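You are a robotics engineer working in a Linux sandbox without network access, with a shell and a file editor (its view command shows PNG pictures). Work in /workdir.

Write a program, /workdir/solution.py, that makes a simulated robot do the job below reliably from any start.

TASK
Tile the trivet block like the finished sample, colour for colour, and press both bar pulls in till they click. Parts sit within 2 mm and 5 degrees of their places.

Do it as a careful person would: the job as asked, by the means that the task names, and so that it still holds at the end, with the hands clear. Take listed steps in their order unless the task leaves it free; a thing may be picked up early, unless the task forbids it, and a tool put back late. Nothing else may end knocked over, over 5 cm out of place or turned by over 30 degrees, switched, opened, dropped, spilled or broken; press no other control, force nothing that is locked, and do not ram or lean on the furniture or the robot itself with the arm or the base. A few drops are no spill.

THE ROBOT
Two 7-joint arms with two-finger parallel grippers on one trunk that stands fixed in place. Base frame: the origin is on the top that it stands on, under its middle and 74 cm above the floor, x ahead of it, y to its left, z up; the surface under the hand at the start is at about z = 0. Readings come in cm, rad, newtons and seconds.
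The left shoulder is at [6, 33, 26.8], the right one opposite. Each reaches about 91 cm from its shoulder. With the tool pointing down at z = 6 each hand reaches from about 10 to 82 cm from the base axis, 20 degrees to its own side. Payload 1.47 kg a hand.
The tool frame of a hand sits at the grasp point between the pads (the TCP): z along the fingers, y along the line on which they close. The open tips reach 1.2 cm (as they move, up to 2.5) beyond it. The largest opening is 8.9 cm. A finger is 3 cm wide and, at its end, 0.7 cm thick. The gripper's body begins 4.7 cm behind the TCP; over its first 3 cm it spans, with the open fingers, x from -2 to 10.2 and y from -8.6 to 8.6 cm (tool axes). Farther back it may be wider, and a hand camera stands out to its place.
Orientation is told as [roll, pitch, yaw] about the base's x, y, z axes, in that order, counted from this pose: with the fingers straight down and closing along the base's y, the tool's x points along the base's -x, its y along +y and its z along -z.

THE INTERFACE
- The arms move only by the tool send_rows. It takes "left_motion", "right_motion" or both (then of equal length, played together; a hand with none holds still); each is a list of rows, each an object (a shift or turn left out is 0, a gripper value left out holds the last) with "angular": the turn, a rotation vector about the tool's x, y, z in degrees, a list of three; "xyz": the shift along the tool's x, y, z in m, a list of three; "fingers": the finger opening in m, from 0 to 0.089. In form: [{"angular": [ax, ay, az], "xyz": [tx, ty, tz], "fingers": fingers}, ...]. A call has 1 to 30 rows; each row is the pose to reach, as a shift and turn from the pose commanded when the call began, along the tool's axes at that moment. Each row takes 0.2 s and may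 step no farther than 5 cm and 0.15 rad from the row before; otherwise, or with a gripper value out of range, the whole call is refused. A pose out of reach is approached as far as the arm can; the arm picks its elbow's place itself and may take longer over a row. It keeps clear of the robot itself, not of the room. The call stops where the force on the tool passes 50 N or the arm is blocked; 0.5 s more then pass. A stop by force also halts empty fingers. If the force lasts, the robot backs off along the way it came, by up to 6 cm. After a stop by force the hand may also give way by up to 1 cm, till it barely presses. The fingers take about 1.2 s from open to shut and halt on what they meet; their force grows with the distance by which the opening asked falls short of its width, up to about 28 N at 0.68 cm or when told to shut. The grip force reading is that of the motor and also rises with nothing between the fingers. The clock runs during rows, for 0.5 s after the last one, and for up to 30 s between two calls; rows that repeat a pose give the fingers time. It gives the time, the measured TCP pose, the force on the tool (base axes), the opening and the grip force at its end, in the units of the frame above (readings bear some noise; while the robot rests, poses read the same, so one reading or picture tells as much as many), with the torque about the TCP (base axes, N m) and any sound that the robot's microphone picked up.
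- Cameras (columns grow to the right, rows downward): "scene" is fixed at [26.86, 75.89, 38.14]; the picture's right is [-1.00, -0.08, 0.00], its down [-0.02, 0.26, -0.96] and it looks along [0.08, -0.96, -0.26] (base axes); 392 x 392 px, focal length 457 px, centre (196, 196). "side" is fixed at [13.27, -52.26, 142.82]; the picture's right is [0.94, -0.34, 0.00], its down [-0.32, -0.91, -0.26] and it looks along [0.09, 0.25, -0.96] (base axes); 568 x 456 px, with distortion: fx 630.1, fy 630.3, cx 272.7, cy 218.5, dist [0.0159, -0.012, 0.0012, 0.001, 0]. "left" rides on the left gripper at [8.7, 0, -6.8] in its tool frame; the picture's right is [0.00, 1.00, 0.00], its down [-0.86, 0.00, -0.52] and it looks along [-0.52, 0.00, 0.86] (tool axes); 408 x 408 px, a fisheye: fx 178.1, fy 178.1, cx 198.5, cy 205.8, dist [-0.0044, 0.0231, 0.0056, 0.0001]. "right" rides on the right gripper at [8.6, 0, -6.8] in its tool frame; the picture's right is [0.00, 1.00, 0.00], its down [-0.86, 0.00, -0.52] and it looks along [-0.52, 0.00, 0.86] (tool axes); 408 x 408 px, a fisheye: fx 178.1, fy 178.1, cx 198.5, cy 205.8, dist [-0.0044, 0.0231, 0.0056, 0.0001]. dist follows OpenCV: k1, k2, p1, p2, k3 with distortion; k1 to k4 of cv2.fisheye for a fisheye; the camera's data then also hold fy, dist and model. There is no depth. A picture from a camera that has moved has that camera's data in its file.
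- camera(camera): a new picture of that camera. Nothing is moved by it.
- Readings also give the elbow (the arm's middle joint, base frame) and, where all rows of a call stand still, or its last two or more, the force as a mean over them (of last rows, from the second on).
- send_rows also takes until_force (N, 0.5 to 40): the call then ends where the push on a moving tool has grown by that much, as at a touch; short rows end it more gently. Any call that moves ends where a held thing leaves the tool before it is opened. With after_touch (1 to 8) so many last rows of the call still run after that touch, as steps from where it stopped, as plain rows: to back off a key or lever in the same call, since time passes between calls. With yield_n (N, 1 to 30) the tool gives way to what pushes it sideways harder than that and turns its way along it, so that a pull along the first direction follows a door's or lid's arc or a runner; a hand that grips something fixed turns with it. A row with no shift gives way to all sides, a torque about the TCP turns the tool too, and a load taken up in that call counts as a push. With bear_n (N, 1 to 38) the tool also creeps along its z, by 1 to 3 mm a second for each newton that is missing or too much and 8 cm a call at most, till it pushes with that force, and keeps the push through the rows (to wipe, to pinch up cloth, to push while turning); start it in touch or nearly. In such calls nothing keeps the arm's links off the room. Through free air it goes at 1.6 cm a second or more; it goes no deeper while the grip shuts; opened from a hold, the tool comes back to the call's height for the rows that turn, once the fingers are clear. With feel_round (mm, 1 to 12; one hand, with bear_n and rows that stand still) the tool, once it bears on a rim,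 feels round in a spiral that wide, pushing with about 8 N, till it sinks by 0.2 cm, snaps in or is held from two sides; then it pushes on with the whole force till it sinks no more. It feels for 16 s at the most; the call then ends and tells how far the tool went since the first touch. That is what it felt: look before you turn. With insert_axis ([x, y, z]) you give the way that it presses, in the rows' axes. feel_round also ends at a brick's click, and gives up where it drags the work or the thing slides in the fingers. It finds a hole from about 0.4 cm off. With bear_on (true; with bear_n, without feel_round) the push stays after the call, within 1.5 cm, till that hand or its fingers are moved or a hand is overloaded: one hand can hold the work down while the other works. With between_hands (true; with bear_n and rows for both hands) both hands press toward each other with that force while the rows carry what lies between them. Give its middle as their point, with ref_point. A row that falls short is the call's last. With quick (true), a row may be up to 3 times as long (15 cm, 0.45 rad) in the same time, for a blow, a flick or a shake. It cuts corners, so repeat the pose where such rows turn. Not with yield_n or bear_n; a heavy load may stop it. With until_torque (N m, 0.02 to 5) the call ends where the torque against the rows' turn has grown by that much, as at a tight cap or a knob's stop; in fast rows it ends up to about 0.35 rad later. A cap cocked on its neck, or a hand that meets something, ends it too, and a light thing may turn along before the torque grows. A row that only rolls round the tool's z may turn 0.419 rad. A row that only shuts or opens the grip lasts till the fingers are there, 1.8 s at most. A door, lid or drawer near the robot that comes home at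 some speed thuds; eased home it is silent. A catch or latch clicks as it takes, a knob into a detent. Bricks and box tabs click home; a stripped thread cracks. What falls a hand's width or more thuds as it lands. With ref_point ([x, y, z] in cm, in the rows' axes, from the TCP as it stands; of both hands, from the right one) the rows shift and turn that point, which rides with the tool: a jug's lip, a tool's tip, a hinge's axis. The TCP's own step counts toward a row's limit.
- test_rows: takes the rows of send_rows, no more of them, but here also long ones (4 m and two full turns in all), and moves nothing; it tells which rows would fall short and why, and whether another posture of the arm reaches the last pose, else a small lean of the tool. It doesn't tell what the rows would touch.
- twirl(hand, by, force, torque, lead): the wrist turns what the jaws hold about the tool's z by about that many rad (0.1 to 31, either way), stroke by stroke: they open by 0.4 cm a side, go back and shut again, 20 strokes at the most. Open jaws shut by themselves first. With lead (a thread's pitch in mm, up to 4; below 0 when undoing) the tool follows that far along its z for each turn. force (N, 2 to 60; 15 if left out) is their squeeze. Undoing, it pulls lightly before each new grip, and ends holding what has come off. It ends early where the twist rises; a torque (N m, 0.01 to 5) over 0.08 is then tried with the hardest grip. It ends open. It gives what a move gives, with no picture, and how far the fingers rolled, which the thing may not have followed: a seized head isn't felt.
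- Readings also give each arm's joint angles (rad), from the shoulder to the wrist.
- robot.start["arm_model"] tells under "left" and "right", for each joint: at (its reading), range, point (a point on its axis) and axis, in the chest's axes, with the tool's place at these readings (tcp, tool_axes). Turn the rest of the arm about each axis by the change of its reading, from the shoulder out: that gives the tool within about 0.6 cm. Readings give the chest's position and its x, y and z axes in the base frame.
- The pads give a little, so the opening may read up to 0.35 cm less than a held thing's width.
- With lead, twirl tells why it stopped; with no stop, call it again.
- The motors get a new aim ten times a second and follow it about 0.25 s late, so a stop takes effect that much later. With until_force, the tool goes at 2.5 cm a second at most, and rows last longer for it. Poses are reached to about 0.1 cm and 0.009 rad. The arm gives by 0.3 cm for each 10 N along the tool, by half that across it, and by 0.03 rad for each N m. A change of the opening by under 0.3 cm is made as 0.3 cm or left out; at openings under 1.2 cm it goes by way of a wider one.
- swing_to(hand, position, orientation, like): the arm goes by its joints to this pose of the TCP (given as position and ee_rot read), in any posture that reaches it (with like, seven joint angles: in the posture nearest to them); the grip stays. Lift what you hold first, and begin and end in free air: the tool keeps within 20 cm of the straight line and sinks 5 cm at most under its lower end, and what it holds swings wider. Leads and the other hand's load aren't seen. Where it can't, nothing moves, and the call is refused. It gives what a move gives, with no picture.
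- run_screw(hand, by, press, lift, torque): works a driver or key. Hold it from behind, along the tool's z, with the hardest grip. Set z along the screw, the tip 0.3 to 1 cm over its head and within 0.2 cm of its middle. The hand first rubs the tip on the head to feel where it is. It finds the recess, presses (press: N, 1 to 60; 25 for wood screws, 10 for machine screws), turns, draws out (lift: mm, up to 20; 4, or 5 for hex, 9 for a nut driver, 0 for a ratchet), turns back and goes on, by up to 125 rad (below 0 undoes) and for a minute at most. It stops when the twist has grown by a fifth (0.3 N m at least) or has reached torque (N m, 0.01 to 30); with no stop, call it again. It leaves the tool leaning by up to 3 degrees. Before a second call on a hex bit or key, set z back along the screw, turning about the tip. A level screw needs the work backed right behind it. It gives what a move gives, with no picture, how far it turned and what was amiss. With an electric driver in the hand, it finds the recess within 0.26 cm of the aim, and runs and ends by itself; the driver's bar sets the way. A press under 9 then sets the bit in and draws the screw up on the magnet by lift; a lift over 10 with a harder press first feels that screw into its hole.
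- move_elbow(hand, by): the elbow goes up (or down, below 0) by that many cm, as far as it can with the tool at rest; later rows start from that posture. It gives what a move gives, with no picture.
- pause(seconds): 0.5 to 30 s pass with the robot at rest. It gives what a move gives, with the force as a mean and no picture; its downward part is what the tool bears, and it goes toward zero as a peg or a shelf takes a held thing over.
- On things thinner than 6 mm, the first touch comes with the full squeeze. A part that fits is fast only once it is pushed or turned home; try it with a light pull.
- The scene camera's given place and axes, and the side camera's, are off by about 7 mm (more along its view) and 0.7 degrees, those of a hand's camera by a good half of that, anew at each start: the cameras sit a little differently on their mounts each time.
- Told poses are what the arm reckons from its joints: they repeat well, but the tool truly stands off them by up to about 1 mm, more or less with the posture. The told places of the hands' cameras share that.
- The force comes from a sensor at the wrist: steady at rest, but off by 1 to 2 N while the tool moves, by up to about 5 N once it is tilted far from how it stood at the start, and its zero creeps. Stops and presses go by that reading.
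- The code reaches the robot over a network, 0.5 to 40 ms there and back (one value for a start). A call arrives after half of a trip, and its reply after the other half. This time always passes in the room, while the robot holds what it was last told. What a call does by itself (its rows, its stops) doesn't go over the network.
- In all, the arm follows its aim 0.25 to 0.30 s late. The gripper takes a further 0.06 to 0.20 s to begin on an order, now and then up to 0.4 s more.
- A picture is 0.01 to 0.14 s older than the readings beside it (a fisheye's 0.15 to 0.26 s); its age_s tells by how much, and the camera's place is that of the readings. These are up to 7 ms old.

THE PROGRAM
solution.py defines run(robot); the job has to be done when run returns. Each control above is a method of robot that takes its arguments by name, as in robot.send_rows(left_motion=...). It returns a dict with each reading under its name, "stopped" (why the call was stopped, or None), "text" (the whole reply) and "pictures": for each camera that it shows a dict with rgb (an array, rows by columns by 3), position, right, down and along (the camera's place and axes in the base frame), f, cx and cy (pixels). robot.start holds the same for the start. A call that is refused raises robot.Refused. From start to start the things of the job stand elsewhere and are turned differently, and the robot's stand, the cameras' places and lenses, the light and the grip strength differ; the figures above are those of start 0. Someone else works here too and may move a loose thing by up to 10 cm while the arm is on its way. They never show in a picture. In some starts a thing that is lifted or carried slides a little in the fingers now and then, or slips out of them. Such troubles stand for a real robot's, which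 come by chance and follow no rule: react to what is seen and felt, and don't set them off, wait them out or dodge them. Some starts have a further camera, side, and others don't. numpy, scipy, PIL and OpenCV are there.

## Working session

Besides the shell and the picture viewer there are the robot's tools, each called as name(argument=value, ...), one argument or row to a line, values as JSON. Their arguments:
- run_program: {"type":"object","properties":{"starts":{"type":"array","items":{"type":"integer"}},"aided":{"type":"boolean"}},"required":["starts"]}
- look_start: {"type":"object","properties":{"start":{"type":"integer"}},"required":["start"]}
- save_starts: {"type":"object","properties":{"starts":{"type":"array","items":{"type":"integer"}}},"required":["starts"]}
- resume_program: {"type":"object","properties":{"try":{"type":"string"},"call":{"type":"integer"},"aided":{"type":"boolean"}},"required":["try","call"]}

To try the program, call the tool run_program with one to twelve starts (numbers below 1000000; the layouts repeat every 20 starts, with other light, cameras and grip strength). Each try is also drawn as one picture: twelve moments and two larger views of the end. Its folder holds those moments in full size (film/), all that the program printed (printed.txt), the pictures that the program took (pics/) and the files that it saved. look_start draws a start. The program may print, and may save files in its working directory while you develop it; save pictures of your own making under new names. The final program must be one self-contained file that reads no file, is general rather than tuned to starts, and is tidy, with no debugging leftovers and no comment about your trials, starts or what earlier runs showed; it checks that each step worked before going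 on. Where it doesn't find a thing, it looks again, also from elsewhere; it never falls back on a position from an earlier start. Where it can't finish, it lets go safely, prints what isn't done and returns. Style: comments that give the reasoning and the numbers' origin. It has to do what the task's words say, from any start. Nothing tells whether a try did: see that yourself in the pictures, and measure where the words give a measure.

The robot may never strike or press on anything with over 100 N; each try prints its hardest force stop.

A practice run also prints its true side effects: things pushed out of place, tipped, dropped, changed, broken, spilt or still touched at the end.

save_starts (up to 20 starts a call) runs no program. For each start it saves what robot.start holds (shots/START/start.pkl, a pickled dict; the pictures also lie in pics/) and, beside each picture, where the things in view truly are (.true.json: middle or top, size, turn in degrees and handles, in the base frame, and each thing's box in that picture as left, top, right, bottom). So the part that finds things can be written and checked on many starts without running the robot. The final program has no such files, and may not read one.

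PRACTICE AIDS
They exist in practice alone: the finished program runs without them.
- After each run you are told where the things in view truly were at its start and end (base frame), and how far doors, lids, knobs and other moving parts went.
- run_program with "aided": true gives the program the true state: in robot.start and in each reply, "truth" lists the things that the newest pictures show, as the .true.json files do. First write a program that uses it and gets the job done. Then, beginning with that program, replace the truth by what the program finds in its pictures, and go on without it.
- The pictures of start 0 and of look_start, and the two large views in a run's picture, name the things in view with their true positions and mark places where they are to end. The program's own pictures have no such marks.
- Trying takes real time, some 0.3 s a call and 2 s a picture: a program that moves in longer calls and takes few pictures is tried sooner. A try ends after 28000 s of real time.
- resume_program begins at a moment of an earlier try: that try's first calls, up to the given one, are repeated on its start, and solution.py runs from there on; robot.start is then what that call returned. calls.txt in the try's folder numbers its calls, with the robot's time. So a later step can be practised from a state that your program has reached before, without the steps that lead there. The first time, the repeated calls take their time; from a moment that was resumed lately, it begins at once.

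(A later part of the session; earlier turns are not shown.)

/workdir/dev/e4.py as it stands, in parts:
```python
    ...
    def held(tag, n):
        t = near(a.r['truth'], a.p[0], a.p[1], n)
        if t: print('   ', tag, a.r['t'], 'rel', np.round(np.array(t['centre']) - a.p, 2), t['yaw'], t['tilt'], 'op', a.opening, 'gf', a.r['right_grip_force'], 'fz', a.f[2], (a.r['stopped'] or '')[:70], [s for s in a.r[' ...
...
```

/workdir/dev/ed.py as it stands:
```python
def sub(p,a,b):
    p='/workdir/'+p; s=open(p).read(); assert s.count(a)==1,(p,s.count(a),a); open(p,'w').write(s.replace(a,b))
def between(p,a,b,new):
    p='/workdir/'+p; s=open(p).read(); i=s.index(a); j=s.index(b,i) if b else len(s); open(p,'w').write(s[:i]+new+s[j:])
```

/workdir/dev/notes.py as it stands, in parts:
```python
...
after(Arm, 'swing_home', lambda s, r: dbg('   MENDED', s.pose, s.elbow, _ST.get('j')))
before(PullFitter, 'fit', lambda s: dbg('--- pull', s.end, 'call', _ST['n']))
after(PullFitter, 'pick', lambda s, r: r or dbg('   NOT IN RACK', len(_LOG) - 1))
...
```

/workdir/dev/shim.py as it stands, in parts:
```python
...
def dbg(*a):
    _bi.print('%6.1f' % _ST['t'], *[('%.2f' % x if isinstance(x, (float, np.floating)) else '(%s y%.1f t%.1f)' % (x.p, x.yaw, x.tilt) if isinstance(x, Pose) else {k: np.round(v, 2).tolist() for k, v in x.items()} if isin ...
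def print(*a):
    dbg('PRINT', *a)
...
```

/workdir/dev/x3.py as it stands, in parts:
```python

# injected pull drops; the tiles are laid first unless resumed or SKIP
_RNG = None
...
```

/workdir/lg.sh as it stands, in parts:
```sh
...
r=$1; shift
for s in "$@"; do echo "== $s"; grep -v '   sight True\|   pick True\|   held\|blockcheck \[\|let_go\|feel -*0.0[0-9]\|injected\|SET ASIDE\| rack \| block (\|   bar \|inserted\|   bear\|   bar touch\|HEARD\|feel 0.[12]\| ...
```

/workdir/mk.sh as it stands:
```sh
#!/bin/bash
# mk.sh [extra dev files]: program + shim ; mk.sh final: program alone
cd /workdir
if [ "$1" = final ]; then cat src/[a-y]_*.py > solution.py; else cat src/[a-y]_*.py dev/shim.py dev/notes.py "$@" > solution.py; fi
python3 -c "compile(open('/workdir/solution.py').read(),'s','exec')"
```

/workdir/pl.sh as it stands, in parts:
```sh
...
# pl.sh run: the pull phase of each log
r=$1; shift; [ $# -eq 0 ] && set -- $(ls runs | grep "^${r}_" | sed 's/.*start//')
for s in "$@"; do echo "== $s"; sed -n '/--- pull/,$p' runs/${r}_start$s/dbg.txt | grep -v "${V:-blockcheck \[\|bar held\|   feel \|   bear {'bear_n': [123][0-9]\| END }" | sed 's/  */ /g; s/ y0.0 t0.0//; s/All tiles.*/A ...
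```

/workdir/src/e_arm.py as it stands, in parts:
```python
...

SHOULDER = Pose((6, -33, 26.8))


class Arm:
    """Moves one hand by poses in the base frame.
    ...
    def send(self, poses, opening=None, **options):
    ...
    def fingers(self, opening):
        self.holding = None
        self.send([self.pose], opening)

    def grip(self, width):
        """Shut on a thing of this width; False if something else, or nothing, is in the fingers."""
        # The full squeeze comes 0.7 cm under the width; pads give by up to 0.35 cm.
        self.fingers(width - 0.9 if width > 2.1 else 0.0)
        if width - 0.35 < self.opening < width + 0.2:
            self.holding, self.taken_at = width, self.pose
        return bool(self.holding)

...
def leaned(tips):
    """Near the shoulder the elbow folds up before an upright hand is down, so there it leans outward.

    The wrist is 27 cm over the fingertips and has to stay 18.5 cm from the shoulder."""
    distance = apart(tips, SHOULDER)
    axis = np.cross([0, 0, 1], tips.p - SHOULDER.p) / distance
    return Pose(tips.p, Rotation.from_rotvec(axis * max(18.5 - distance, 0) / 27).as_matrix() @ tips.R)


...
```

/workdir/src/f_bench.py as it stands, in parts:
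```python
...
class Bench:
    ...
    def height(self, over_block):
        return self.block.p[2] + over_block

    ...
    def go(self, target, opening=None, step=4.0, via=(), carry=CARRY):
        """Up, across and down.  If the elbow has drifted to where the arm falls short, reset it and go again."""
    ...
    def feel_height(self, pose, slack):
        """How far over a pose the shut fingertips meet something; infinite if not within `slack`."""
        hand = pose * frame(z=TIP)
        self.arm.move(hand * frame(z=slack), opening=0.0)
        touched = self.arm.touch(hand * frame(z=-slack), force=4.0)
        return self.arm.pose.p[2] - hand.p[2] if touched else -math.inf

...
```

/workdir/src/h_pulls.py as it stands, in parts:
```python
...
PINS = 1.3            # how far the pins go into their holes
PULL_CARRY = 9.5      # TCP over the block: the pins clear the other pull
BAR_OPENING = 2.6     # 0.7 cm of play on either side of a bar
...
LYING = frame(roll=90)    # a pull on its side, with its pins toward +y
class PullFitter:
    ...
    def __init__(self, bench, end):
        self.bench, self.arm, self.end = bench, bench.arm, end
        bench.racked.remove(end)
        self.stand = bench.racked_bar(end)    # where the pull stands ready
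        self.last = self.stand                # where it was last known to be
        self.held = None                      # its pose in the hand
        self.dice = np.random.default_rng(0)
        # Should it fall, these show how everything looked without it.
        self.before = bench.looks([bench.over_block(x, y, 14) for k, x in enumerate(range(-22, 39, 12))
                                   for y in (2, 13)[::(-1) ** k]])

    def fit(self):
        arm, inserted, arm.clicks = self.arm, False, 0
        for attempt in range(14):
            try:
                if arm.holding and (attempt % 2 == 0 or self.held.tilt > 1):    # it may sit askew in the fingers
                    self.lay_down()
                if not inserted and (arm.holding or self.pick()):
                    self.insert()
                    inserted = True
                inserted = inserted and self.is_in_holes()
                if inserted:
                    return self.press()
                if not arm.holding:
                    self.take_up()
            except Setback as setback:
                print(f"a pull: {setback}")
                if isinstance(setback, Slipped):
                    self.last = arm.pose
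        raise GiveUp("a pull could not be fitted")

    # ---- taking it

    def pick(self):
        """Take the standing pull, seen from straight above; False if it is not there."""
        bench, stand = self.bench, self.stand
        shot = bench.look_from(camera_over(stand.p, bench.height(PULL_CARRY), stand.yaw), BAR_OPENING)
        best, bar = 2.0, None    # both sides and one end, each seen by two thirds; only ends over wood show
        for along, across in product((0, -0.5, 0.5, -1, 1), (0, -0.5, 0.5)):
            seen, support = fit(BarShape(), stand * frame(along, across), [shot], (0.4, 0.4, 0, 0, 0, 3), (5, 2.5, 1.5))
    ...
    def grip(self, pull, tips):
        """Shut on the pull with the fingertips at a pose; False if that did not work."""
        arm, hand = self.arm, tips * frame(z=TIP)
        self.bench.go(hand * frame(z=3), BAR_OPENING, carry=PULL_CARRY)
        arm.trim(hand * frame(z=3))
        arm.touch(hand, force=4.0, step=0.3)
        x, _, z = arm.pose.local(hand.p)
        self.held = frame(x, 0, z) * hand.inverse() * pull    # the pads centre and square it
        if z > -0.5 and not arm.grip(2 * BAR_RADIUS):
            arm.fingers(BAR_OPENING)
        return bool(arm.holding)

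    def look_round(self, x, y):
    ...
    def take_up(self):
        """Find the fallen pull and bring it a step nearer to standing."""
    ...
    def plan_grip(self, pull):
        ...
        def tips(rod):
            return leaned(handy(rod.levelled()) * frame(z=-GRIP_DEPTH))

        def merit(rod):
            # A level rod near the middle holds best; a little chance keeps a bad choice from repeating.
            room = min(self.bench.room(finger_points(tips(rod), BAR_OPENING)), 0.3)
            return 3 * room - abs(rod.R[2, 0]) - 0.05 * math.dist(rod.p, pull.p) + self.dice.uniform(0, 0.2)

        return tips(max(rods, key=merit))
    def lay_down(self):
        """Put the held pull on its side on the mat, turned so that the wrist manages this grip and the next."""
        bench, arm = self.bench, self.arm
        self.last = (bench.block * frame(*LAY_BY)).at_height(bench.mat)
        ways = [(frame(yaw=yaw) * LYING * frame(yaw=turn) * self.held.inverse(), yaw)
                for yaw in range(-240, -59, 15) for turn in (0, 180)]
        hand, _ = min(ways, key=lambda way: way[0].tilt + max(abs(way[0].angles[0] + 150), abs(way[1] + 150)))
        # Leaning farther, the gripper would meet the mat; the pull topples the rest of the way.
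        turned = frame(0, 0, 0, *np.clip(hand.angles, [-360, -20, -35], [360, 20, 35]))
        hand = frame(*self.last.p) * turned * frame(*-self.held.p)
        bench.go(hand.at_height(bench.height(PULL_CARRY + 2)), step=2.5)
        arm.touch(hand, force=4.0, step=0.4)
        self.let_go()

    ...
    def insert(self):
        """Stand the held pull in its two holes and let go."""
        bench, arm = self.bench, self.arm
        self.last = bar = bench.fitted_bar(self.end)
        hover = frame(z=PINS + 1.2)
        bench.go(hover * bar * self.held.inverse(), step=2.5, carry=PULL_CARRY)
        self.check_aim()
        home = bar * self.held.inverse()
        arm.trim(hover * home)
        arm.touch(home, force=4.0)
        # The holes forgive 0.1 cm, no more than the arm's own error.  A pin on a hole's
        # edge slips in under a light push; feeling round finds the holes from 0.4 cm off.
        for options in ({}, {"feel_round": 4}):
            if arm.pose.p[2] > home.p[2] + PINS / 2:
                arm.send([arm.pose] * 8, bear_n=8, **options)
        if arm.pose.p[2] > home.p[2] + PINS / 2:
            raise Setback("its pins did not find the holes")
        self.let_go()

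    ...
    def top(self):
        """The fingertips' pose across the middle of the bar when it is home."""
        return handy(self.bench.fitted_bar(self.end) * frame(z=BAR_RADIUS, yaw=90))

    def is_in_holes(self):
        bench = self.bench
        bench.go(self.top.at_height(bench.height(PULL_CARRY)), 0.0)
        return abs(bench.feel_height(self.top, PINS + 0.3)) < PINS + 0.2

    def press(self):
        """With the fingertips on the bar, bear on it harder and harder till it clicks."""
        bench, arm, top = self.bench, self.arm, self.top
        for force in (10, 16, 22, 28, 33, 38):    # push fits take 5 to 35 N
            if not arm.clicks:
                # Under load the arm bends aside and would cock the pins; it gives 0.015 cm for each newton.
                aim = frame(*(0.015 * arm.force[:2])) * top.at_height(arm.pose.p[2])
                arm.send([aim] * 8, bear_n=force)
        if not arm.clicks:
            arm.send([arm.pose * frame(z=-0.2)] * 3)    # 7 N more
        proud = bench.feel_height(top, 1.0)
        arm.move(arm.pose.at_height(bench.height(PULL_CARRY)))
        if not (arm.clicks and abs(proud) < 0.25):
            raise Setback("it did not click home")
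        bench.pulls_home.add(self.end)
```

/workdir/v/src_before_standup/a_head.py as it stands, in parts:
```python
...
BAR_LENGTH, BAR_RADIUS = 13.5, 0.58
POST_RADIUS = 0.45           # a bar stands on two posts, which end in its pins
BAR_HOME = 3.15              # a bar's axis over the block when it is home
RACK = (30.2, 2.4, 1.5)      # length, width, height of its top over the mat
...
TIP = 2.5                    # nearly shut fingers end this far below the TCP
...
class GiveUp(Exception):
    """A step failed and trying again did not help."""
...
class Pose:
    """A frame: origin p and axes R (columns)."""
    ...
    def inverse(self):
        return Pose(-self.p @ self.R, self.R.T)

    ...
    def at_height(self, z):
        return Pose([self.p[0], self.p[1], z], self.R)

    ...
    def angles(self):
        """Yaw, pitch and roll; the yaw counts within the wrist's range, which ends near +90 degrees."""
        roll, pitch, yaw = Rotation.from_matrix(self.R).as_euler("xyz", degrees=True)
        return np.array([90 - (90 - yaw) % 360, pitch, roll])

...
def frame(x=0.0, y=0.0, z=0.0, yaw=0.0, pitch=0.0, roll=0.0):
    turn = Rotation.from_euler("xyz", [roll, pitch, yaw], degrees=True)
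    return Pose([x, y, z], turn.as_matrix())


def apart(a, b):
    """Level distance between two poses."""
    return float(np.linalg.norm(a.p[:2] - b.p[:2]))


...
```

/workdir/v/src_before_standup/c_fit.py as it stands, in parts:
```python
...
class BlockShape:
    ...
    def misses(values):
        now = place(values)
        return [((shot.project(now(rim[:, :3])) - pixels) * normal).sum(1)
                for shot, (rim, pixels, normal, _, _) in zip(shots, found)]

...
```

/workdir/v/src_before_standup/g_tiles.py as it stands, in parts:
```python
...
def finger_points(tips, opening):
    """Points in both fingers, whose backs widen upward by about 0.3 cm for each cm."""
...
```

```bash
cd /workdir/dev && cat > /tmp/e.py <<'EOF'
from ed import *
between('src/h_pulls.py','    def fit(self):','    # ---- taking it','''    def fit(self):
        """Each round brings the pull a step nearer."""
        arm, arm.clicks = self.arm, 0
        for attempt in range(24):
            try:
                if not arm.holding and self.is_in_holes():
                    return self.press()
                if arm.holding and (attempt % 2 == 0 or self.held.tilt > 1):    # it may sit askew in the fingers
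                    self.lay_down()
                elif arm.holding or self.pick():
                    self.insert()
                else:
                    self.take_up()
            except Setback as setback:
                print(f"a pull: {setback}")
                if isinstance(setback, Slipped):
                    self.last = arm.pose
        raise GiveUp("a pull could not be fitted")

''')
sub('src/h_pulls.py','''        self.dice = np.random.default_rng(0)
''','''        self.misses = []                      # the fingertips' poses in grips that failed
        self.dice = np.random.default_rng(0)
''')
sub('src/h_pulls.py','''        if z > -0.5 and not arm.grip(2 * BAR_RADIUS):
            arm.fingers(BAR_OPENING)
        return bool(arm.holding)
''','''        if z > -0.5 and arm.grip(2 * BAR_RADIUS, 2 * COLLAR_RADIUS):
            return True
        arm.fingers(BAR_OPENING)
        self.misses.append(tips)
        return False
''')
sub('src/h_pulls.py','''            # A level rod near the middle holds best; a little chance keeps a bad choice from repeating.
            room = min(self.bench.room(finger_points(tips(rod), BAR_OPENING)), 0.3)
            return 3 * room - abs(rod.R[2, 0]) - 0.05 * math.dist(rod.p, pull.p) + self.dice.uniform(0, 0.2)
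''','''            # A level rod near the middle holds best, unless a grip there has failed.
            room = min(self.bench.room(finger_points(tips(rod), BAR_OPENING)), 0.3)
            missed = sum(apart(rod, miss) < 1 for miss in self.misses)
            return 3 * room - abs(rod.R[2, 0]) - 0.05 * math.dist(rod.p, pull.p) - missed
''')
between('src/h_pulls.py','        ways = [(frame(yaw=yaw) * LYING','        bench.go(hand.at_height(bench.height(PULL_CARRY + 2))','''
        def way(yaw, turn):
            wanted = frame(yaw=yaw) * LYING * frame(yaw=turn) * self.held.inverse()
            # Leaning farther, the gripper would meet the mat; the pull topples the rest of the way.
            hand = frame(*self.last.p, *np.clip(wanted.angles, [-360, -20, -35], [360, 20, 35])) * frame(*-self.held.p)
            cramped = max(WRIST_ROOM + 3 - apart(hand * frame(z=WRIST - TIP), SHOULDER), 0)
            return wanted.tilt + max(abs(wanted.angles[0] + 150), abs(yaw + 150)) + 10 * cramped, hand

        _, hand = min((way(*turns) for turns in product(range(-240, -59, 15), (0, 180))), key=lambda found: found[0])
''')
sub('src/h_pulls.py','''        for options in ({}, {"feel_round": 4}):
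            if arm.pose.p[2] > home.p[2] + PINS / 2:
                arm.send([arm.pose] * 8, bear_n=8, **options)
        if arm.pose.p[2] > home.p[2] + PINS / 2:
''','''        for options in ({}, {"feel_round": 4}):
            if arm.pose.p[2] > home.p[2] + LOOSE:
                arm.send([arm.pose] * 8, bear_n=8, **options)
        if arm.pose.p[2] > home.p[2] + LOOSE:
''')
between('src/h_pulls.py','    def is_in_holes(self):','    def press(self):','''    def is_in_holes(self):
        """If the pull was last at its place, feel whether it stands there."""
        bench = self.bench
        if apart(self.last, self.top) > 1.5:
            return False
        bench.go(self.top.at_height(bench.height(PULL_CARRY)), 0.0)
        return abs(bench.feel_height(self.top, PINS + 0.3)) < LOOSE

''')
sub('src/h_pulls.py','''PULL_CARRY = 9.5 ''','''LOOSE = 0.45          # in its holes, but not yet pressed, a pull stands 0.2 cm proud and no more than this
PULL_CARRY = 9.5 ''')
sub('src/a_head.py','''POST_RADIUS = 0.45           # a bar stands on two posts, which end in its pins
''','''POST_RADIUS = 0.45           # a bar stands on two posts ...
COLLAR_RADIUS = 0.7          # ... which end in a collar and a pin
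''')
sub('src/e_arm.py','''SHOULDER = Pose((6, -33, 26.8))
''','''SHOULDER = Pose((6, -33, 26.8))
WRIST = 27.0         # over the fingertips
WRIST_ROOM = 18.5    # with the elbow fully folded, the wrist is still this far from the shoulder
''')
sub('src/e_arm.py','''    """Near the shoulder the elbow folds up before an upright hand is down, so there it leans outward.

    The wrist is 27 cm over the fingertips and has to stay 18.5 cm from the shoulder."""''','''    """Near the shoulder the elbow folds up before an upright hand is down, so there it leans outward."""''')
sub('src/e_arm.py','max(18.5 - distance, 0) / 27)','max(WRIST_ROOM - distance, 0) / WRIST)')
sub('src/e_arm.py','''    def grip(self, width):
        """Shut on a thing of this width; False if something else, or nothing, is in the fingers."""''','''    def grip(self, width, widest=None):
        """Shut on a thing of this width; False if something else, or nothing, is in the fingers."""''')
sub('src/e_arm.py','self.opening < width + 0.2:','self.opening < (widest or width) + 0.2:')
EOF
PYTHONPATH=. python3 /tmp/e.py && cd .. && sed -i 's/^SEED, WHICH = .*/SEED, WHICH = 0, (0,)/' dev/x3.py && ./mk.sh dev/x3.py; cat runs/014_*/dbg.txt runs/019_*/dbg.txt | grep -B1 'inserted' | grep bear | sed 's/  */ /g' | cut -c1-100 | head -20
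```

```text
 454.6 bear {'bear_n': 8.0, 'feel_round': 4.0} ([27.35 -9.41 8.65] y-0.1 t1.1) [1.0, 2.0, -0.8]
 500.5 bear {'bear_n': 8.0} ([ 27.42 -34.89 8.76] y0.2 t0.4) [-2.6, 0.8, 6.9]
 457.0 bear {'bear_n': 8.0} ([27.29 -7.91 8.7 ] y0.4 t0.2) [-1.5, -2.8, 5.6]
 503.9 bear {'bear_n': 8.0} ([ 27.63 -34.89 8.68] y0.4 t0.4) [-2.7, 0.1, 6.9]
 547.4 bear {'bear_n': 8.0} ([ 27.55 -34.92 8.66] y-0.0 t0.2) [-3.1, -0.4, 10.0]
 474.3 bear {'bear_n': 8.0} ([26.93 -7.4 8.67] y0.8 t0.2) [-2.6, -0.5, 5.4]
 535.4 bear {'bear_n': 8.0} ([ 27.2 -33.66 8.71] y-0.1 t0.0) [-1.7, 0.5, 4.3]
 521.5 bear {'bear_n': 8.0} ([26.9 -7.77 8.67] y-0.1 t0.1) [-1.7, -2.8, 6.5]
 562.8 bear {'bear_n': 8.0} ([ 27.31 -33.6 8.63] y0.3 t0.3) [-3.4, 0.8, 7.4]
 494.7 bear {'bear_n': 8.0} ([ 27.61 -34.84 8.7 ] y0.0 t0.5) [-1.8, 0.9, 6.5]
 507.5 bear {'bear_n': 8.0, 'feel_round': 4.0} ([ 26.76 -33.64 8.62] y-0.6 t1.0) [0.0, 0.0, 0.9]
 466.9 bear {'bear_n': 8.0} ([27.51 -9.06 8.66] y0.0 t0.2) [-3.7, -1.7, 7.2]
 505.6 bear {'bear_n': 8.0, 'feel_round': 4.0} ([27.41 -9.04 8.59] y0.5 t1.0) [0.5, -0.4, 0.6]
 459.1 bear {'bear_n': 8.0, 'feel_round': 4.0} ([27.16 -7.86 8.52] y0.7 t2.6) [0.2, -0.1, 0.2]
 486.7 bear {'bear_n': 8.0} ([ 27.65 -34.9 8.76] y0.1 t0.2) [-2.4, 0.7, 6.1]
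 531.7 bear {'bear_n': 8.0} ([27.43 -9. 8.67] y0.3 t0.1) [-3.8, -2.5, 6.6]
 505.3 bear {'bear_n': 8.0} ([ 27.26 -33.64 8.72] y0.2 t0.3) [-3.7, 0.1, 8.9]
```

```bash
cd /workdir && sed -i '/^LOOSE = /d; s/ + LOOSE:/ + PINS \/ 2:/; s/)) < LOOSE$/)) < PINS \/ 2    # there it stands 0.2 cm proud/' src/h_pulls.py && grep -n 'PINS / 2' src/h_pulls.py && cat >> dev/x3.py <<'EOF'
EOF
./mk.sh dev/x3.py
```

```text
244:            if arm.pose.p[2] > home.p[2] + PINS / 2:
246:        if arm.pose.p[2] > home.p[2] + PINS / 2:
273:        return abs(bench.feel_height(self.top, PINS + 0.3)) < PINS / 2    # there it stands 0.2 cm proud
```

run_program(
  starts=[144,151,152,153,154,155,156,157],
  aided=true,
)

```text
start 144: the program ran to its end; ended at 925 s after 542 calls; force stops 0; side effects: none; picture: runs/026_start144/film.png
truly, at the start (base frame, cm): trivet block middle [27.5, -22.0, 2.6], turned -90.0 degrees; long tile middle [24.5, -46.0, 1.4], turned -89.0 degrees; square tile middle [24.5, -55.4, 1.4], turned -90.0 degrees; long tile middle [24.5, 2.0, 1.4], turned -92.0 degrees; square tile middle [24.5, 11.4, 1.4], turned -90.0 degrees; medium tile middle [30.0, -44.7, 1.4], turned -92.0 degrees; short tile middle [30.0, -54.1, 1.4], turned -91.0 degrees; medium tile middle [30.0, 0.7, 1.4], turned -88.0 degrees; short tile middle [30.0, 10.1, 1.4], turned -90.0 degrees; medium tile middle [35.5, -44.7, 1.4], turned -88.0 degrees; short tile middle [35.5, -54.1, 1.4], turned -92.0 degrees; medium tile middle [35.5, 0.7, 1.4], turned -89.0 degrees; short tile middle [35.5, 10.1, 1.4], turned -91.0 degrees; medium tile middle [41.0, -44.7, 1.4], turned -88.0 degrees; short tile middle [41.0, -54.1, 1.4], turned -91.0 degrees; medium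 tile middle [41.0, 0.7, 1.4], turned -92.0 degrees
truly, at the end (base frame, cm): trivet block middle [27.5, -22.0, 2.6], turned -90.0 degrees; long tile middle [24.9, -22.0, 4.4], turned -90.0 degrees; square tile middle [27.6, -12.9, 4.4], turned -90.0 degrees; long tile middle [30.1, -16.8, 4.4], turned -90.0 degrees; square tile middle [30.1, -23.3, 4.4], turned -90.0 degrees; medium tile middle [22.3, -15.4, 4.4], turned -90.0 degrees; short tile middle [27.6, -29.8, 4.4], turned -90.0 degrees; medium tile middle [27.6, -18.1, 4.4], turned -90.0 degrees; short tile middle [22.3, -22.0, 4.4], turned -91.0 degrees; medium tile middle [30.1, -28.5, 4.4], turned -90.0 degrees; short tile middle [24.9, -29.8, 4.4], turned -89.0 degrees; medium tile middle [32.7, -20.7, 4.4], turned -90.0 degrees; short tile middle [32.7, -14.2, 4.4], turned -90.0 degrees; medium tile middle [32.7, -28.5, 4.4], turned -90.0 degrees; short tile middle [27.5, -24.5, 4.4], turned -90.0 degrees; medium tile middle [22.3, -28.5, 4.4], turned -90.0 degrees

start 151: the program ran to its end; ended at 783 s after 478 calls; force stops 0; side effects: none; picture: runs/026_start151/film.png
truly, at the start (base frame, cm): trivet block middle [27.2, -20.7, 2.6], turned -90.0 degrees; long tile middle [24.1, -44.7, 1.4], turned -89.0 degrees; square tile middle [24.1, -54.1, 1.4], turned -90.0 degrees; long tile middle [24.2, 3.3, 1.4], turned -92.0 degrees; square tile middle [24.3, 12.7, 1.4], turned -90.0 degrees; medium tile middle [29.6, -43.4, 1.4], turned -92.0 degrees; short tile middle [29.6, -52.8, 1.4], turned -91.0 degrees; medium tile middle [29.7, 2.0, 1.4], turned -88.0 degrees; short tile middle [29.7, 11.4, 1.4], turned -90.0 degrees; medium tile middle [35.1, -43.5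, 1.4], turned -88.0 degrees; short tile middle [35.1, -52.9, 1.4], turned -92.0 degrees; medium tile middle [35.2, 1.9, 1.4], turned -89.0 degrees; short tile middle [35.2, 11.3, 1.4], turned -91.0 degrees; medium tile middle [40.6, -43.5, 1.4], turned -88.0 degrees; short tile middle [40.6, -52.9, 1.4], turned -91.0 degrees; medium tile middle [40.7, 1.9, 1.4], turned -92.0 degrees
truly, at the end (base frame, cm): trivet block middle [27.2, -20.7, 2.6], turned -90.0 degrees; long tile middle [24.5, -20.8, 4.4], turned -90.0 degrees; square tile middle [27.2, -11.6, 4.4], turned -90.0 degrees; long tile middle [29.8, -15.6, 4.4], turned -90.0 degrees; square tile middle [29.8, -22.0, 4.4], turned -91.0 degrees; medium tile middle [21.9, -14.2, 4.4], turned -90.0 degrees; short tile middle [27.1, -28.6, 4.4], turned -90.0 degrees; medium tile middle [27.1, -16.8, 4.4], turned -90.0 degrees; short tile middle [24.5, -28.6, 4.4], turned -91.0 degrees; medium tile middle [29.8, -27.3, 4.4], turned -90.0 degrees; short tile middle [21.9, -20.7, 4.4], turned -90.0 degrees; medium tile middle [32.4, -19.4, 4.4], turned -90.0 degrees; short tile middle [27.2, -23.3, 4.4], turned -90.0 degrees; medium tile middle [21.9, -27.3, 4.4], turned -90.0 degrees; short tile middle [32.4, -13.0, 4.4], turned -90.0 degrees; medium tile middle [32.3, -27.2, 4.4], turned -90.0 degrees

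start 152: the program ran to its end; ended at 913 s after 551 calls; force stops 0; side effects: none; picture: runs/026_start152/film.png
truly, at the start (base frame, cm): trivet block middle [27.1, -20.8, 2.6], turned -90.0 degrees; long tile middle [24.3, -44.8, 1.4], turned -89.0 degrees; square tile middle [24.4, -54.2, 1.4], turned -90.0 degrees; long tile middle [24.0, 3.2, 1.4], turned -92.0 degrees; square tile middle [23.9, 12.6, 1.4], turned -90.0 degrees; medium tile middle [29.8, -43.4, 1.4], turned -92.0 degrees; short tile middle [29.9, -52.8, 1.4], turned -91.0 degrees; medium tile middle [29.5, 2.0, 1.4], turned -88.0 degrees; short tile middle [29.4, 11.4, 1.4], turned -90.0 degrees; medium tile middle [35.3, -43.4, 1.4], turned -88.0 degrees; short tile middle [35.4, -52.8, 1.4], turned -92.0 degrees; medium tile middle [35.0, 2.0, 1.4], turned -89.0 degrees; short tile middle [34.9, 11.4, 1.4], turned -91.0 degrees; medium tile middle [40.8, -43.4, 1.4], turned -88.0 degrees; short tile middle [40.9, -52.8, 1.4], turned -91.0 degrees; medium tile middle [40.5, 2.0, 1.4], turned -92.0 degrees
truly, at the end (base frame, cm): trivet block middle [27.1, -20.8, 2.6], turned -90.0 degrees; long tile middle [24.6, -20.8, 4.4], turned -89.0 degrees; square tile middle [27.1, -11.7, 4.4], turned -90.0 degrees; long tile middle [29.7, -15.6, 4.4], turned -90.0 degrees; square tile middle [29.8, -22.0, 4.4], turned -91.0 degrees; medium tile middle [21.9, -14.3, 4.4], turned -90.0 degrees; short tile middle [27.2, -28.5, 4.4], turned -90.0 degrees; medium tile middle [27.1, -16.8, 4.4], turned -89.0 degrees; short tile middle [24.6, -28.5, 4.4], turned -90.0 degrees; medium tile middle [29.8, -27.2, 4.4], turned -90.0 degrees; short tile middle [22.0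, -20.8, 4.4], turned -90.0 degrees; medium tile middle [32.3, -19.4, 4.4], turned -90.0 degrees; short tile middle [32.3, -12.9, 4.4], turned -89.0 degrees; medium tile middle [32.4, -27.2, 4.4], turned -89.0 degrees; short tile middle [27.2, -23.4, 4.4], turned -89.0 degrees; medium tile middle [22.0, -27.3, 4.4], turned -90.0 degrees

start 153: the program ran to its end; ended at 760 s after 453 calls; force stops 0; side effects: none; picture: runs/026_start153/film.png
truly, at the start (base frame, cm): trivet block middle [27.5, -22.0, 2.6], turned -90.0 degrees; long tile middle [24.5, -46.0, 1.4], turned -89.0 degrees; square tile middle [24.5, -55.4, 1.4], turned -90.0 degrees; long tile middle [24.5, 2.0, 1.4], turned -92.0 degrees; square tile middle [24.5, 11.4, 1.4], turned -90.0 degrees; medium tile middle [30.0, -44.7, 1.4], turned -92.0 degrees; short tile middle [30.0, -54.1, 1.4], turned -91.0 degrees; medium tile middle [30.0, 0.7, 1.4], turned -88.0 degrees; short tile middle [30.0, 10.1, 1.4], turned -90.0 degrees; medium tile middle [35.5, -44.7, 1.4], turned -88.0 degrees; short tile middle [35.5, -54.1, 1.4], turned -92.0 degrees; medium tile middle [35.5, 0.7, 1.4], turned -89.0 degrees; short tile middle [35.5, 10.1, 1.4], turned -91.0 degrees; medium tile middle [41.0, -44.7, 1.4], turned -88.0 degrees; short tile middle [41.0, -54.1, 1.4], turned -91.0 degrees; medium tile middle [41.0, 0.7, 1.4], turned -92.0 degrees
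truly, at the end (base frame, cm): trivet block middle [27.5, -22.0, 2.6], turned -90.0 degrees; long tile middle [24.9, -22.0, 4.4], turned -90.0 degrees; square tile middle [27.5, -12.9, 4.4], turned -90.0 degrees; long tile middle [30.1, -16.8, 4.4], turned -90.0 degrees; square tile middle [30.1, -23.3, 4.4], turned -89.0 degrees; medium tile middle [22.3, -15.4, 4.4], turned -90.0 degrees; short tile middle [27.5, -29.8, 4.4], turned -90.0 degrees; medium tile middle [27.5, -18.1, 4.4], turned -90.0 degrees; short tile middle [22.3, -22.0, 4.4], turned -90.0 degrees; medium tile middle [30.1, -28.5, 4.4], turned -90.0 degrees; short tile middle [24.9, -29.8, 4.4], turned -90.0 degrees; medium tile middle [32.8, -20.7, 4.4], turned -90.0 degrees; short tile middle [27.5, -24.6, 4.4], turned -90.0 degrees; medium tile middle [32.7, -28.5, 4.4], turned -90.0 degrees; short tile middle [32.7, -14.2, 4.4], turned -90.0 degrees; medium tile middle [22.4, -28.5, 4.4], turned -90.0 degrees

start 154: the program ran to its end; ended at 1021 s after 584 calls; force stops 0; side effects: none; picture: runs/026_start154/film.png
truly, at the start (base frame, cm): trivet block middle [27.5, -22.0, 2.6], turned -90.0 degrees; long tile middle [24.5, -46.0, 1.4], turned -89.0 degrees; square tile middle [24.5, -55.4, 1.4], turned -90.0 degrees; long tile middle [24.5, 2.0, 1.4], turned -92.0 degrees; square tile middle [24.5, 11.4, 1.4], turned -90.0 degrees; medium tile middle [30.0, -44.7, 1.4], turned -92.0 degrees; short tile middle [30.0, -54.1, 1.4], turned -91.0 degrees; medium tile middle [30.0, 0.7, 1.4], turned -88.0 degrees; short tile middle [30.0, 10.1, 1.4], turned -90.0 degrees; medium tile middle [35.5, -44.7, 1.4], turned -88.0 degrees; short tile middle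 [35.5, -54.1, 1.4], turned -92.0 degrees; medium tile middle [35.5, 0.7, 1.4], turned -89.0 degrees; short tile middle [35.5, 10.1, 1.4], turned -91.0 degrees; medium tile middle [41.0, -44.7, 1.4], turned -88.0 degrees; short tile middle [41.0, -54.1, 1.4], turned -91.0 degrees; medium tile middle [41.0, 0.7, 1.4], turned -92.0 degrees
truly, at the end (base frame, cm): trivet block middle [27.5, -22.0, 2.6], turned -90.0 degrees; long tile middle [24.9, -22.0, 4.4], turned -90.0 degrees; square tile middle [27.5, -12.9, 4.4], turned -90.0 degrees; long tile middle [30.2, -16.8, 4.4], turned -90.0 degrees; square tile middle [30.1, -23.3, 4.4], turned -90.0 degrees; medium tile middle [22.3, -15.5, 4.4], turned -90.0 degrees; short tile middle [27.5, -29.8, 4.4], turned -90.0 degrees; medium tile middle [27.6, -18.1, 4.4], turned -90.0 degrees; short tile middle [22.3, -22.0, 4.4], turned -90.0 degrees; medium tile middle [30.1, -28.5, 4.4], turned -90.0 degrees; short tile middle [24.9, -29.8, 4.4], turned -89.0 degrees; medium tile middle [32.7, -20.7, 4.4], turned -90.0 degrees; short tile middle [32.7, -14.2, 4.4], turned -90.0 degrees; medium tile middle [22.4, -28.5, 4.4], turned -90.0 degrees; short tile middle [27.5, -24.6, 4.4], turned -90.0 degrees; medium tile middle [32.8, -28.5, 4.4], turned -90.0 degrees

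start 155: the program ran to its end; ended at 806 s after 492 calls; force stops 0; side effects: none; picture: runs/026_start155/film.png
truly, at the start (base frame, cm): trivet block middle [27.7, -20.6, 2.6], turned -91.0 degrees; long tile middle [24.4, -44.5, 1.4], turned -90.0 degrees; square tile middle [24.3, -53.9, 1.4], turned -91.0 degrees; long tile middle [25.0, 3.5, 1.4], turned -93.0 degrees; square tile middle [25.2, 12.9, 1.4], turned -91.0 degrees; medium tile middle [29.9, -43.3, 1.4], turned -93.0 degrees; short tile middle [29.8, -52.7, 1.4], turned -92.0 degrees; medium tile middle [30.5, 2.1, 1.4], turned -89.0 degrees; short tile middle [30.6, 11.5, 1.4], turned -91.0 degrees; medium tile middle [35.4, -43.4, 1.4], turned -89.0 degrees; short tile middle [35.3, -52.8, 1.4], turned -93.0 degrees; medium tile middle [36.0, 2.0, 1.4], turned -90.0 degrees; short tile middle [36.1, 11.4, 1.4], turned -92.0 degrees; medium tile middle [40.9, -43.4, 1.4], turned -89.0 degrees; short tile middle [40.8, -52.8, 1.4], turned -92.0 degrees; medium tile middle [41.5, 2.0, 1.4], turned -93.0 degrees
truly, at the end (base frame, cm): trivet block middle [27.7, -20.6, 2.6], turned -91.0 degrees; long tile middle [25.1, -20.5, 4.4], turned -91.0 degrees; square tile middle [27.8, -11.4, 4.4], turned -91.0 degrees; long tile middle [30.4, -15.4, 4.4], turned -90.0 degrees; square tile middle [30.3, -21.9, 4.4], turned -89.0 degrees; medium tile middle [22.6, -14.0, 4.4], turned -91.0 degrees; short tile middle [27.6, -28.4, 4.4], turned -90.0 degrees; medium tile middle [27.8, -16.6, 4.4], turned -91.0 degrees; short tile middle [22.5, -20.5, 4.4], turned -91.0 degrees; medium tile middle [30.2, -27.1, 4.4], turned -91.0 degrees; short tile middle [25.0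, -28.3, 4.4], turned -91.0 degrees; medium tile middle [33.0, -19.3, 4.4], turned -90.0 degrees; short tile middle [33.0, -12.8, 4.4], turned -90.0 degrees; medium tile middle [32.9, -27.1, 4.4], turned -90.0 degrees; short tile middle [27.7, -23.1, 4.4], turned -91.0 degrees; medium tile middle [22.4, -27.0, 4.4], turned -91.0 degrees

start 156: the program ran to its end; ended at 830 s after 495 calls; force stops 0; side effects: none; picture: runs/026_start156/film.png
truly, at the start (base frame, cm): trivet block middle [26.8, -20.7, 2.6], turned -90.0 degrees; long tile middle [23.7, -44.7, 1.4], turned -89.0 degrees; square tile middle [23.7, -54.1, 1.4], turned -90.0 degrees; long tile middle [23.9, 3.3, 1.4], turned -92.0 degrees; square tile middle [23.9, 12.7, 1.4], turned -90.0 degrees; medium tile middle [29.2, -43.4, 1.4], turned -92.0 degrees; short tile middle [29.2, -52.8, 1.4], turned -91.0 degrees; medium tile middle [29.4, 2.0, 1.4], turned -88.0 degrees; short tile middle [29.4, 11.4, 1.4], turned -90.0 degrees; medium tile middle [34.7, -43.5, 1.4], turned -88.0 degrees; short tile middle [34.7, -52.9, 1.4], turned -92.0 degrees; medium tile middle [34.9, 1.9, 1.4], turned -89.0 degrees; short tile middle [34.9, 11.3, 1.4], turned -91.0 degrees; medium tile middle [40.2, -43.5, 1.4], turned -88.0 degrees; short tile middle [40.2, -52.9, 1.4], turned -91.0 degrees; medium tile middle [40.4, 1.9, 1.4], turned -92.0 degrees
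truly, at the end (base frame, cm): trivet block middle [26.8, -20.7, 2.6], turned -90.0 degrees; long tile middle [24.2, -20.7, 4.4], turned -90.0 degrees; square tile middle [26.8, -11.6, 4.4], turned -90.0 degrees; long tile middle [29.4, -15.5, 4.4], turned -90.0 degrees; square tile middle [29.4, -22.1, 4.4], turned -90.0 degrees; medium tile middle [21.6, -14.2, 4.4], turned -90.0 degrees; short tile middle [26.8, -28.5, 4.4], turned -90.0 degrees; medium tile middle [26.9, -16.8, 4.4], turned -90.0 degrees; short tile middle [24.1, -28.5, 4.4], turned -91.0 degrees; medium tile middle [29.4, -27.2, 4.4], turned -90.0 degrees; short tile middle [21.6, -20.7, 4.4], turned -90.0 degrees; medium tile middle [32.0, -19.4, 4.4], turned -90.0 degrees; short tile middle [26.8, -23.3, 4.4], turned -90.0 degrees; medium tile middle [32.0, -27.3, 4.4], turned -90.0 degrees; short tile middle [32.0, -12.9, 4.4], turned -90.0 degrees; medium tile middle [21.6, -27.2, 4.4], turned -90.0 degrees

start 157: the program ran to its end; ended at 946 s after 621 calls; force stops 0; side effects: none; picture: runs/026_start157/film.png
truly, at the start (base frame, cm): trivet block middle [27.5, -22.0, 2.6], turned -90.0 degrees; long tile middle [24.5, -46.0, 1.4], turned -89.0 degrees; square tile middle [24.5, -55.4, 1.4], turned -90.0 degrees; long tile middle [24.5, 2.0, 1.4], turned -92.0 degrees; square tile middle [24.5, 11.4, 1.4], turned -90.0 degrees; medium tile middle [30.0, -44.7, 1.4], turned -92.0 degrees; short tile middle [30.0, -54.1, 1.4], turned -91.0 degrees; medium tile middle [30.0, 0.7, 1.4], turned -88.0 degrees; short tile middle [30.0, 10.1, 1.4], turned -90.0 degrees; medium tile middle [35.5, -44.7, 1.4], turned -88.0 degrees; short tile middle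 [35.5, -54.1, 1.4], turned -92.0 degrees; medium tile middle [35.5, 0.7, 1.4], turned -89.0 degrees; short tile middle [35.5, 10.1, 1.4], turned -91.0 degrees; medium tile middle [41.0, -44.7, 1.4], turned -88.0 degrees; short tile middle [41.0, -54.1, 1.4], turned -91.0 degrees; medium tile middle [41.0, 0.7, 1.4], turned -92.0 degrees
truly, at the end (base frame, cm): trivet block middle [27.5, -22.0, 2.6], turned -90.0 degrees; long tile middle [24.9, -22.0, 4.4], turned -90.0 degrees; square tile middle [27.5, -12.9, 4.4], turned -90.0 degrees; long tile middle [30.1, -16.8, 4.4], turned -90.0 degrees; square tile middle [30.1, -23.2, 4.4], turned -90.0 degrees; medium tile middle [22.3, -15.5, 4.4], turned -90.0 degrees; short tile middle [27.6, -29.8, 4.4], turned -90.0 degrees; medium tile middle [27.5, -18.1, 4.4], turned -90.0 degrees; short tile middle [22.3, -22.0, 4.4], turned -90.0 degrees; medium tile middle [30.1, -28.5, 4.4], turned -90.0 degrees; short tile middle [24.9, -29.8, 4.4], turned -90.0 degrees; medium tile middle [32.7, -20.7, 4.4], turned -90.0 degrees; short tile middle [32.7, -14.2, 4.4], turned -90.0 degrees; medium tile middle [22.3, -28.5, 4.4], turned -90.0 degrees; short tile middle [27.5, -24.6, 4.4], turned -90.0 degrees; medium tile middle [32.7, -28.5, 4.4], turned -90.0 degrees
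```

```bash
cd /workdir && cat > ps.sh <<'EOF'
#!/bin/bash
# ps.sh run: a one-line-per-event digest of the pull phase
r=$1; shift; [ $# -eq 0 ] && set -- $(ls runs | grep "^${r}_" | sed 's/.*start//')
for s in "$@"; do echo -n "== $s: "; sed -n '/--- pull/,$p' runs/${r}_start$s/dbg.txt | python3 -c "
import sys,re
o=[]
for l in sys.stdin:
    l=re.sub(' +',' ',l).strip(); t,_,r=l.partition(' ')
    m=re.match
    if r.startswith('--- pull'): o.append('\n  P'+r.split()[2])
    elif r.startswith('INJECT'): o.append('inj')
    elif r.startswith('PULL AT'): o.append('at%s'%r.split()[3])
    elif r.startswith('GRIP'): o.append('g'+r.split()[1][0])
    elif r.startswith('LAID'): o.append('laid')
    elif r.startswith('STOOD'): o.append('stood')
    elif r.startswith('inserted'): o.append('ins')
    elif r.startswith('FEEL'): o.append('feelround')
    elif r.startswith('feel '): o.append('h'+r.split()[1])
    elif r.startswith('HEARD'): o.append(r.split()[-1].strip(chr(39)))
    elif r.startswith('MEND '): o.append('m')
    elif r.startswith('PRINT') and 'injected' not in r: o.append('<%s@%s>'%(r[6:50],t))
    elif r.startswith('GIVEUP') or 'Traceback' in r: o.append(r)
print(' '.join(o))
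"; done
EOF
chmod +x ps.sh; ./ps.sh 026
```

```text
== 144: 
  P-1 inj at0.67 at0.70 gT laid at0.76 m gT stood gT ins h0.17 snap h0.06 
  P1 inj h-inf at0.74 at0.76 gT laid at0.76 m gT stood at0.76 gT laid at0.76 m gT stood gT ins h0.17 snap h0.04 <All tiles are laid and both pulls have click@925.2>
== 151: 
  P-1 inj h1.26 at0.62 at0.61 gT laid at0.75 m gT stood gT ins h0.18 snap h0.06 
  P1 inj at0.72 gT laid at0.74 m gT stood gT ins h0.18 snap h0.08 <All tiles are laid and both pulls have click@783.2>
== 152: 
  P-1 inj at0.72 gT <a pull: it slipped out of the fingers@588.0> at0.73 gT laid at0.73 m gT stood gT ins h0.20 snap h0.08 
  P1 inj at0.61 at0.61 gT laid at0.72 m gT stood gT ins h0.24 snap h0.12 <All tiles are laid and both pulls have click@912.5>
== 153: 
  P-1 inj at0.74 gT laid at0.74 m gT stood gT ins h0.19 snap h0.09 
  P1 inj at0.76 gT laid at0.75 m gT stood gT ins h0.20 snap h0.08 <All tiles are laid and both pulls have click@759.6>
== 154: 
  P-1 inj h-inf at0.80 at0.80 gT laid at0.76 m gT stood at0.75 gT laid at0.77 m gT stood gT ins h0.21 snap h0.08 
  P1 inj at0.78 gT laid at0.75 m gT stood at0.76 gT laid at0.76 m gT stood gT ins h0.23 snap h0.10 <All tiles are laid and both pulls have click@1021.4>
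== 155: 
  P-1 inj at0.62 at0.63 gT laid at0.74 m gT stood gT feelround ins h0.21 snap h0.09 
  P1 inj at0.69 at0.70 gT laid at0.75 m gT stood gT ins h0.22 snap h0.12 <All tiles are laid and both pulls have click@806.3>
== 156: 
  P-1 inj h-inf at0.79 gT laid at0.75 m gT stood gT feelround ins h0.16 snap h0.06 
  P1 inj feelround ins h-inf at0.79 gT laid at0.75 m gT stood gT ins h0.16 snap h0.05 <All tiles are laid and both pulls have click@830.4>
== 157: 
  P-1 inj at0.58 at0.59 gT laid at0.72 m gT stood gT ins h0.21 snap h0.09 
  P1 inj at0.51 at0.50 at0.54 at0.50 at0.49 at0.51 at0.53 at0.50 at0.24 at0.23 at0.39 at0.48 at0.21 at0.23 at0.11 at0.12 at0.28 at0.25 at0.09 at0.09 gT laid at0.74 m gT stood gT ins h0.21 snap h0.08 <All tiles are laid and both pulls have click@945.6>
```

```bash
cd /workdir && for s in 144 154; do grep -B3 -A3 STOOD runs/026_start$s/dbg.txt | sed 's/  */ /g' | grep -v 'MEND\|blockcheck\|NOT IN\|inserted' | cut -c1-150; done; grep -h -A1 STOOD runs/026_*/dbg.txt | grep GRIP | sed 's/  */ /g' | cut -c1-120; grep 'PULL AT' runs/026_start157/dbg.txt | sed -n '4,12p' | sed 's/  */ /g'
```

```text
 585.3 GRIP True ([-0. 0. -2.09] y0.0 t90.0) [ 0. 0. 90.] 1.20 ([26.88 4.89 -2.87] y-60.9 t0.0) 83
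 596.5 bar touch ([ 29.5 -37.03 8.33] y179.8 t90.3) 1.27
 598.8 STOOD ([17.98 1.92 4.43] y-90.2 t90.3) [-180.21 0.11 -90.3 ] call 369
 619.2 GRIP True ([ 0. 0. -1.5] y0.0 t0.0) [0. 0. 0.] 1.15 ([13.17 2.06 3.45] y-90.2 t0.0) 84
 630.7 bar touch ([27.53 -9.06 8.77] y0.3 t0.3) 0.21
--
 765.1 GRIP True ([-0.05 0. -2.09] y0.0 t90.0) [ 0. 0. 90.] 1.20 ([27.07 5.08 -2.87] y-59.8 t0.0) 112
 777.3 bar touch ([ 29.53 -37.08 8.35] y-179.6 t89.8) 1.29
 779.7 STOOD ([18.03 2. 4.4 ] y-89.6 t89.8) [-179.62 0.11 -89.78] call 474
 799.0 PULL AT 117 0.76 [19.01 1.48 -0.81] [-0.73 0.66 0.16]
 811.3 GRIP True ([-0. -0. -2.01] y0.0 t99.3) [ 0. 13.02 99.5 ] 1.20 ([19.01 1.48 -1.26] y50.1 t0.0) 117
--
 859.3 GRIP True ([-0.04 0. -2.12] y0.0 t90.0) [ 0. 0. 90.] 1.20 ([26.87 4.83 -2.87] y-60.7 t0.0) 122
 868.4 bar touch ([ 29.56 -37.05 8.35] y-179.8 t90.0) 1.29
 870.7 STOOD ([18. 1.95 4.44] y-89.8 t89.9) [-179.79 0. -89.9 ] call 515
 892.8 GRIP True ([-0.02 0. -1.46] y-0.0 t0.0) [0. 0. 0.] 1.20 ([13.13 2.05 3.45] y-89.6 t0.0) 123
 901.5 bar touch ([ 27.52 -34.94 8.74] y-180.0 t0.2) 0.18
 583.5 GRIP True ([-0.03 0. -2.04] y0.0 t90.0) [ 0. 0. 90.] 1.20 ([26.95 4.96 -2.87] y-60.3 t0.0) 80
 593.8 bar touch ([ 29.48 -37. 8.33] y179.9 t90.4) 1.36
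 596.2 STOOD ([17.92 1.92 4.51] y-90.0 t90.4) [-180.09 0.11 -90.41] call 366
 616.0 PULL AT 85 0.75 [9.28 2.1 1.84] [ 0.95 0.02 -0.3 ]
 626.8 GRIP True ([-0.11 -0. -2.05] y0.0 t72.5) [ 0. 1.04 -72.54] 1.20 ([9.28 2.1 1.39] y91.5 t0.0) 85
--
 679.4 GRIP True ([ 0.05 0. -2.06] y0.0 t90.0) [ 0. 0. 90.] 1.20 ([26.98 4.95 -2.87] y30.2 t0.0) 90
 694.8 bar touch ([ 29.55 -37.04 8.34] y-179.8 t90.1) 1.37
 697.2 STOOD ([17.91 1.98 4.51] y-89.7 t90.1) [-179.79 0.11 -90.07] call 412
 717.5 GRIP True ([ 0.05 0. -1.47] y0.0 t0.0) [0. 0. 0.] 1.15 ([13.26 1.94 3.45] y-89.6 t0.0) 91
 729.1 bar touch ([27.48 -9.13 8.63] y-0.0 t0.3) 0.16
--
 847.4 GRIP True ([-0.04 0. -2.05] y-0.0 t90.0) [ 0. 0. 90.] 1.20 ([27.17 5.11 -2.87] y-105.3 t0.0) 115
 859.1 bar touch ([ 29.44 -37. 8.35] y179.8 t90.1) 1.38
 861.5 STOOD ([17.91 1.91 4.51] y-90.1 t90.1) [-180.21 -0.11 -90.07] call 508
 881.0 PULL AT 120 0.76 [9.23 1.98 1.74] [ 0.95 0.06 -0.29]
 893.8 GRIP True ([ 0.08 0. -2.04] y-0.0 t73.1) [ 0. 0.26 -73.06] 1.20 ([9.23 1.98 1.29] y93.9 t0.0) 120
--
 947.7 GRIP True ([-0.05 -0. -2.05] y0.0 t90.0) [ 0. 0. 90.] 1.20 ([26.96 5. -2.87] y29.9 t0.0) 125
 961.1 bar touch ([ 29.52 -36.95 8.35] y179.7 t90.0) 1.38
 963.5 STOOD ([17.91 1.96 4.5 ] y-90.2 t90.0) [-180.26 0.11 -90.01] call 555
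 986.8 GRIP True ([-0.05 0. -1.46] y-0.0 t0.0) [0. 0. 0.] 1.15 ([13.1 2.06 3.45] y-90.5 t0.0) 126
 995.7 bar touch ([ 27.5 -34.95 8.63] y179.7 t0.3) 0.16
 619.2 GRIP True ([ 0. 0. -1.5] y0.0 t0.0) [0. 0. 0.] 1.15 ([13.17 2.06 3.45] y-90.2 t0.0) 84
 892.8 GRIP True ([-0.02 0. -1.46] y-0.0 t0.0) [0. 0. 0.] 1.20 ([13.13 2.05 3.45] y-89.6 t0.0) 123
 587.2 GRIP True ([ 0.02 -0. -1.55] y-0.0 t0.0) [0. 0. 0.] 1.15 ([13.15 2. 3.45] y-90.1 t0.0) 78
 756.2 GRIP True ([-0.01 -0. -1.56] y-0.0 t0.0) [0. 0. 0.] 1.20 ([13.21 2.01 3.45] y-90.0 t0.0) 103
 693.8 GRIP True ([ 0.01 0. -1.44] y-0.0 t0.0) [0. 0. 0.] 1.15 ([13.22 2.22 3.45] y-90.4 t0.0) 89
 878.6 GRIP True ([ 0.07 0. -1.47] y0.0 t0.0) [0. 0. 0.] 1.15 ([13.13 2.2 3.45] y-89.7 t0.0) 118
 560.6 GRIP True ([ 0.02 0. -1.44] y-0.0 t0.0) [0. 0. 0.] 1.16 ([13.09 1.92 3.45] y-89.8 t0.0) 74
 728.1 GRIP True ([-0.02 0. -1.45] y0.0 t0.0) [0. 0. 0.] 1.16 ([13.14 1.97 3.45] y-90.2 t0.0) 99
 717.5 GRIP True ([ 0.05 0. -1.47] y0.0 t0.0) [0. 0. 0.] 1.15 ([13.26 1.94 3.45] y-89.6 t0.0) 91
 986.8 GRIP True ([-0.05 0. -1.46] y-0.0 t0.0) [0. 0. 0.] 1.15 ([13.1 2.06 3.45] y-90.5 t0.0) 126
 594.0 GRIP True ([-0.01 -0. -1.49] y0.0 t0.0) [0. 0. 0.] 1.15 ([13.21 1.95 3.45] y-89.6 t0.0) 78
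 772.7 GRIP True ([ 0.03 0. -1.46] y0.0 t0.0) [0. 0. 0.] 1.15 ([13.24 2.04 3.45] y-89.7 t0.0) 107
 589.9 GRIP True ([-0.07 0. -1.49] y0.0 t0.0) [0. 0. 0.] 1.15 ([13.08 2.43 3.45] y-89.5 t0.0) 74
 798.9 GRIP True ([ 0.04 -0. -1.51] y-0.0 t0.0) [0. 0. 0.] 1.15 ([13.17 2.14 3.45] y-90.0 t0.0) 101
 568.5 GRIP True ([ 0.01 0. -1.53] y0.0 t0.0) [0. 0. 0.] 1.20 ([13.14 1.99 3.45] y-89.7 t0.0) 78
 915.6 GRIP True ([-0.05 0. -1.45] y-0.0 t0.0) [0. 0. 0.] 1.16 ([13.27 2.06 3.45] y-90.2 t0.0) 179
 641.7 PULL AT 97 0.51 [ 8.49 19.33 -3.57] [ 0.09 -0.71 0.7 ]
 651.5 PULL AT 101 0.50 [ 8.52 20.17 -3.26] [ 0.07 -0.87 0.48]
 660.6 PULL AT 105 0.54 [ 8.41 20.28 -3.43] [ 0.1 -0.85 0.52]
 669.6 PULL AT 109 0.50 [ 8.43 20.1 -3.26] [ 0.09 -0.84 0.54]
 678.2 PULL AT 113 0.49 [ 8.47 19.52 -3.54] [ 0.08 -0.77 0.63]
 687.8 PULL AT 117 0.51 [ 8.42 20.22 -3.3 ] [ 0.1 -0.87 0.48]
 697.7 PULL AT 121 0.53 [ 9.44 20.03 -3.09] [ 0. -0.74 0.68]
 707.5 PULL AT 125 0.50 [ 8.42 20.19 -3.4 ] [ 0.1 -0.85 0.51]
 716.4 PULL AT 129 0.24 [ 9.95 -0.7 -3.03] [ 0.12 -0.04 0.99]
```

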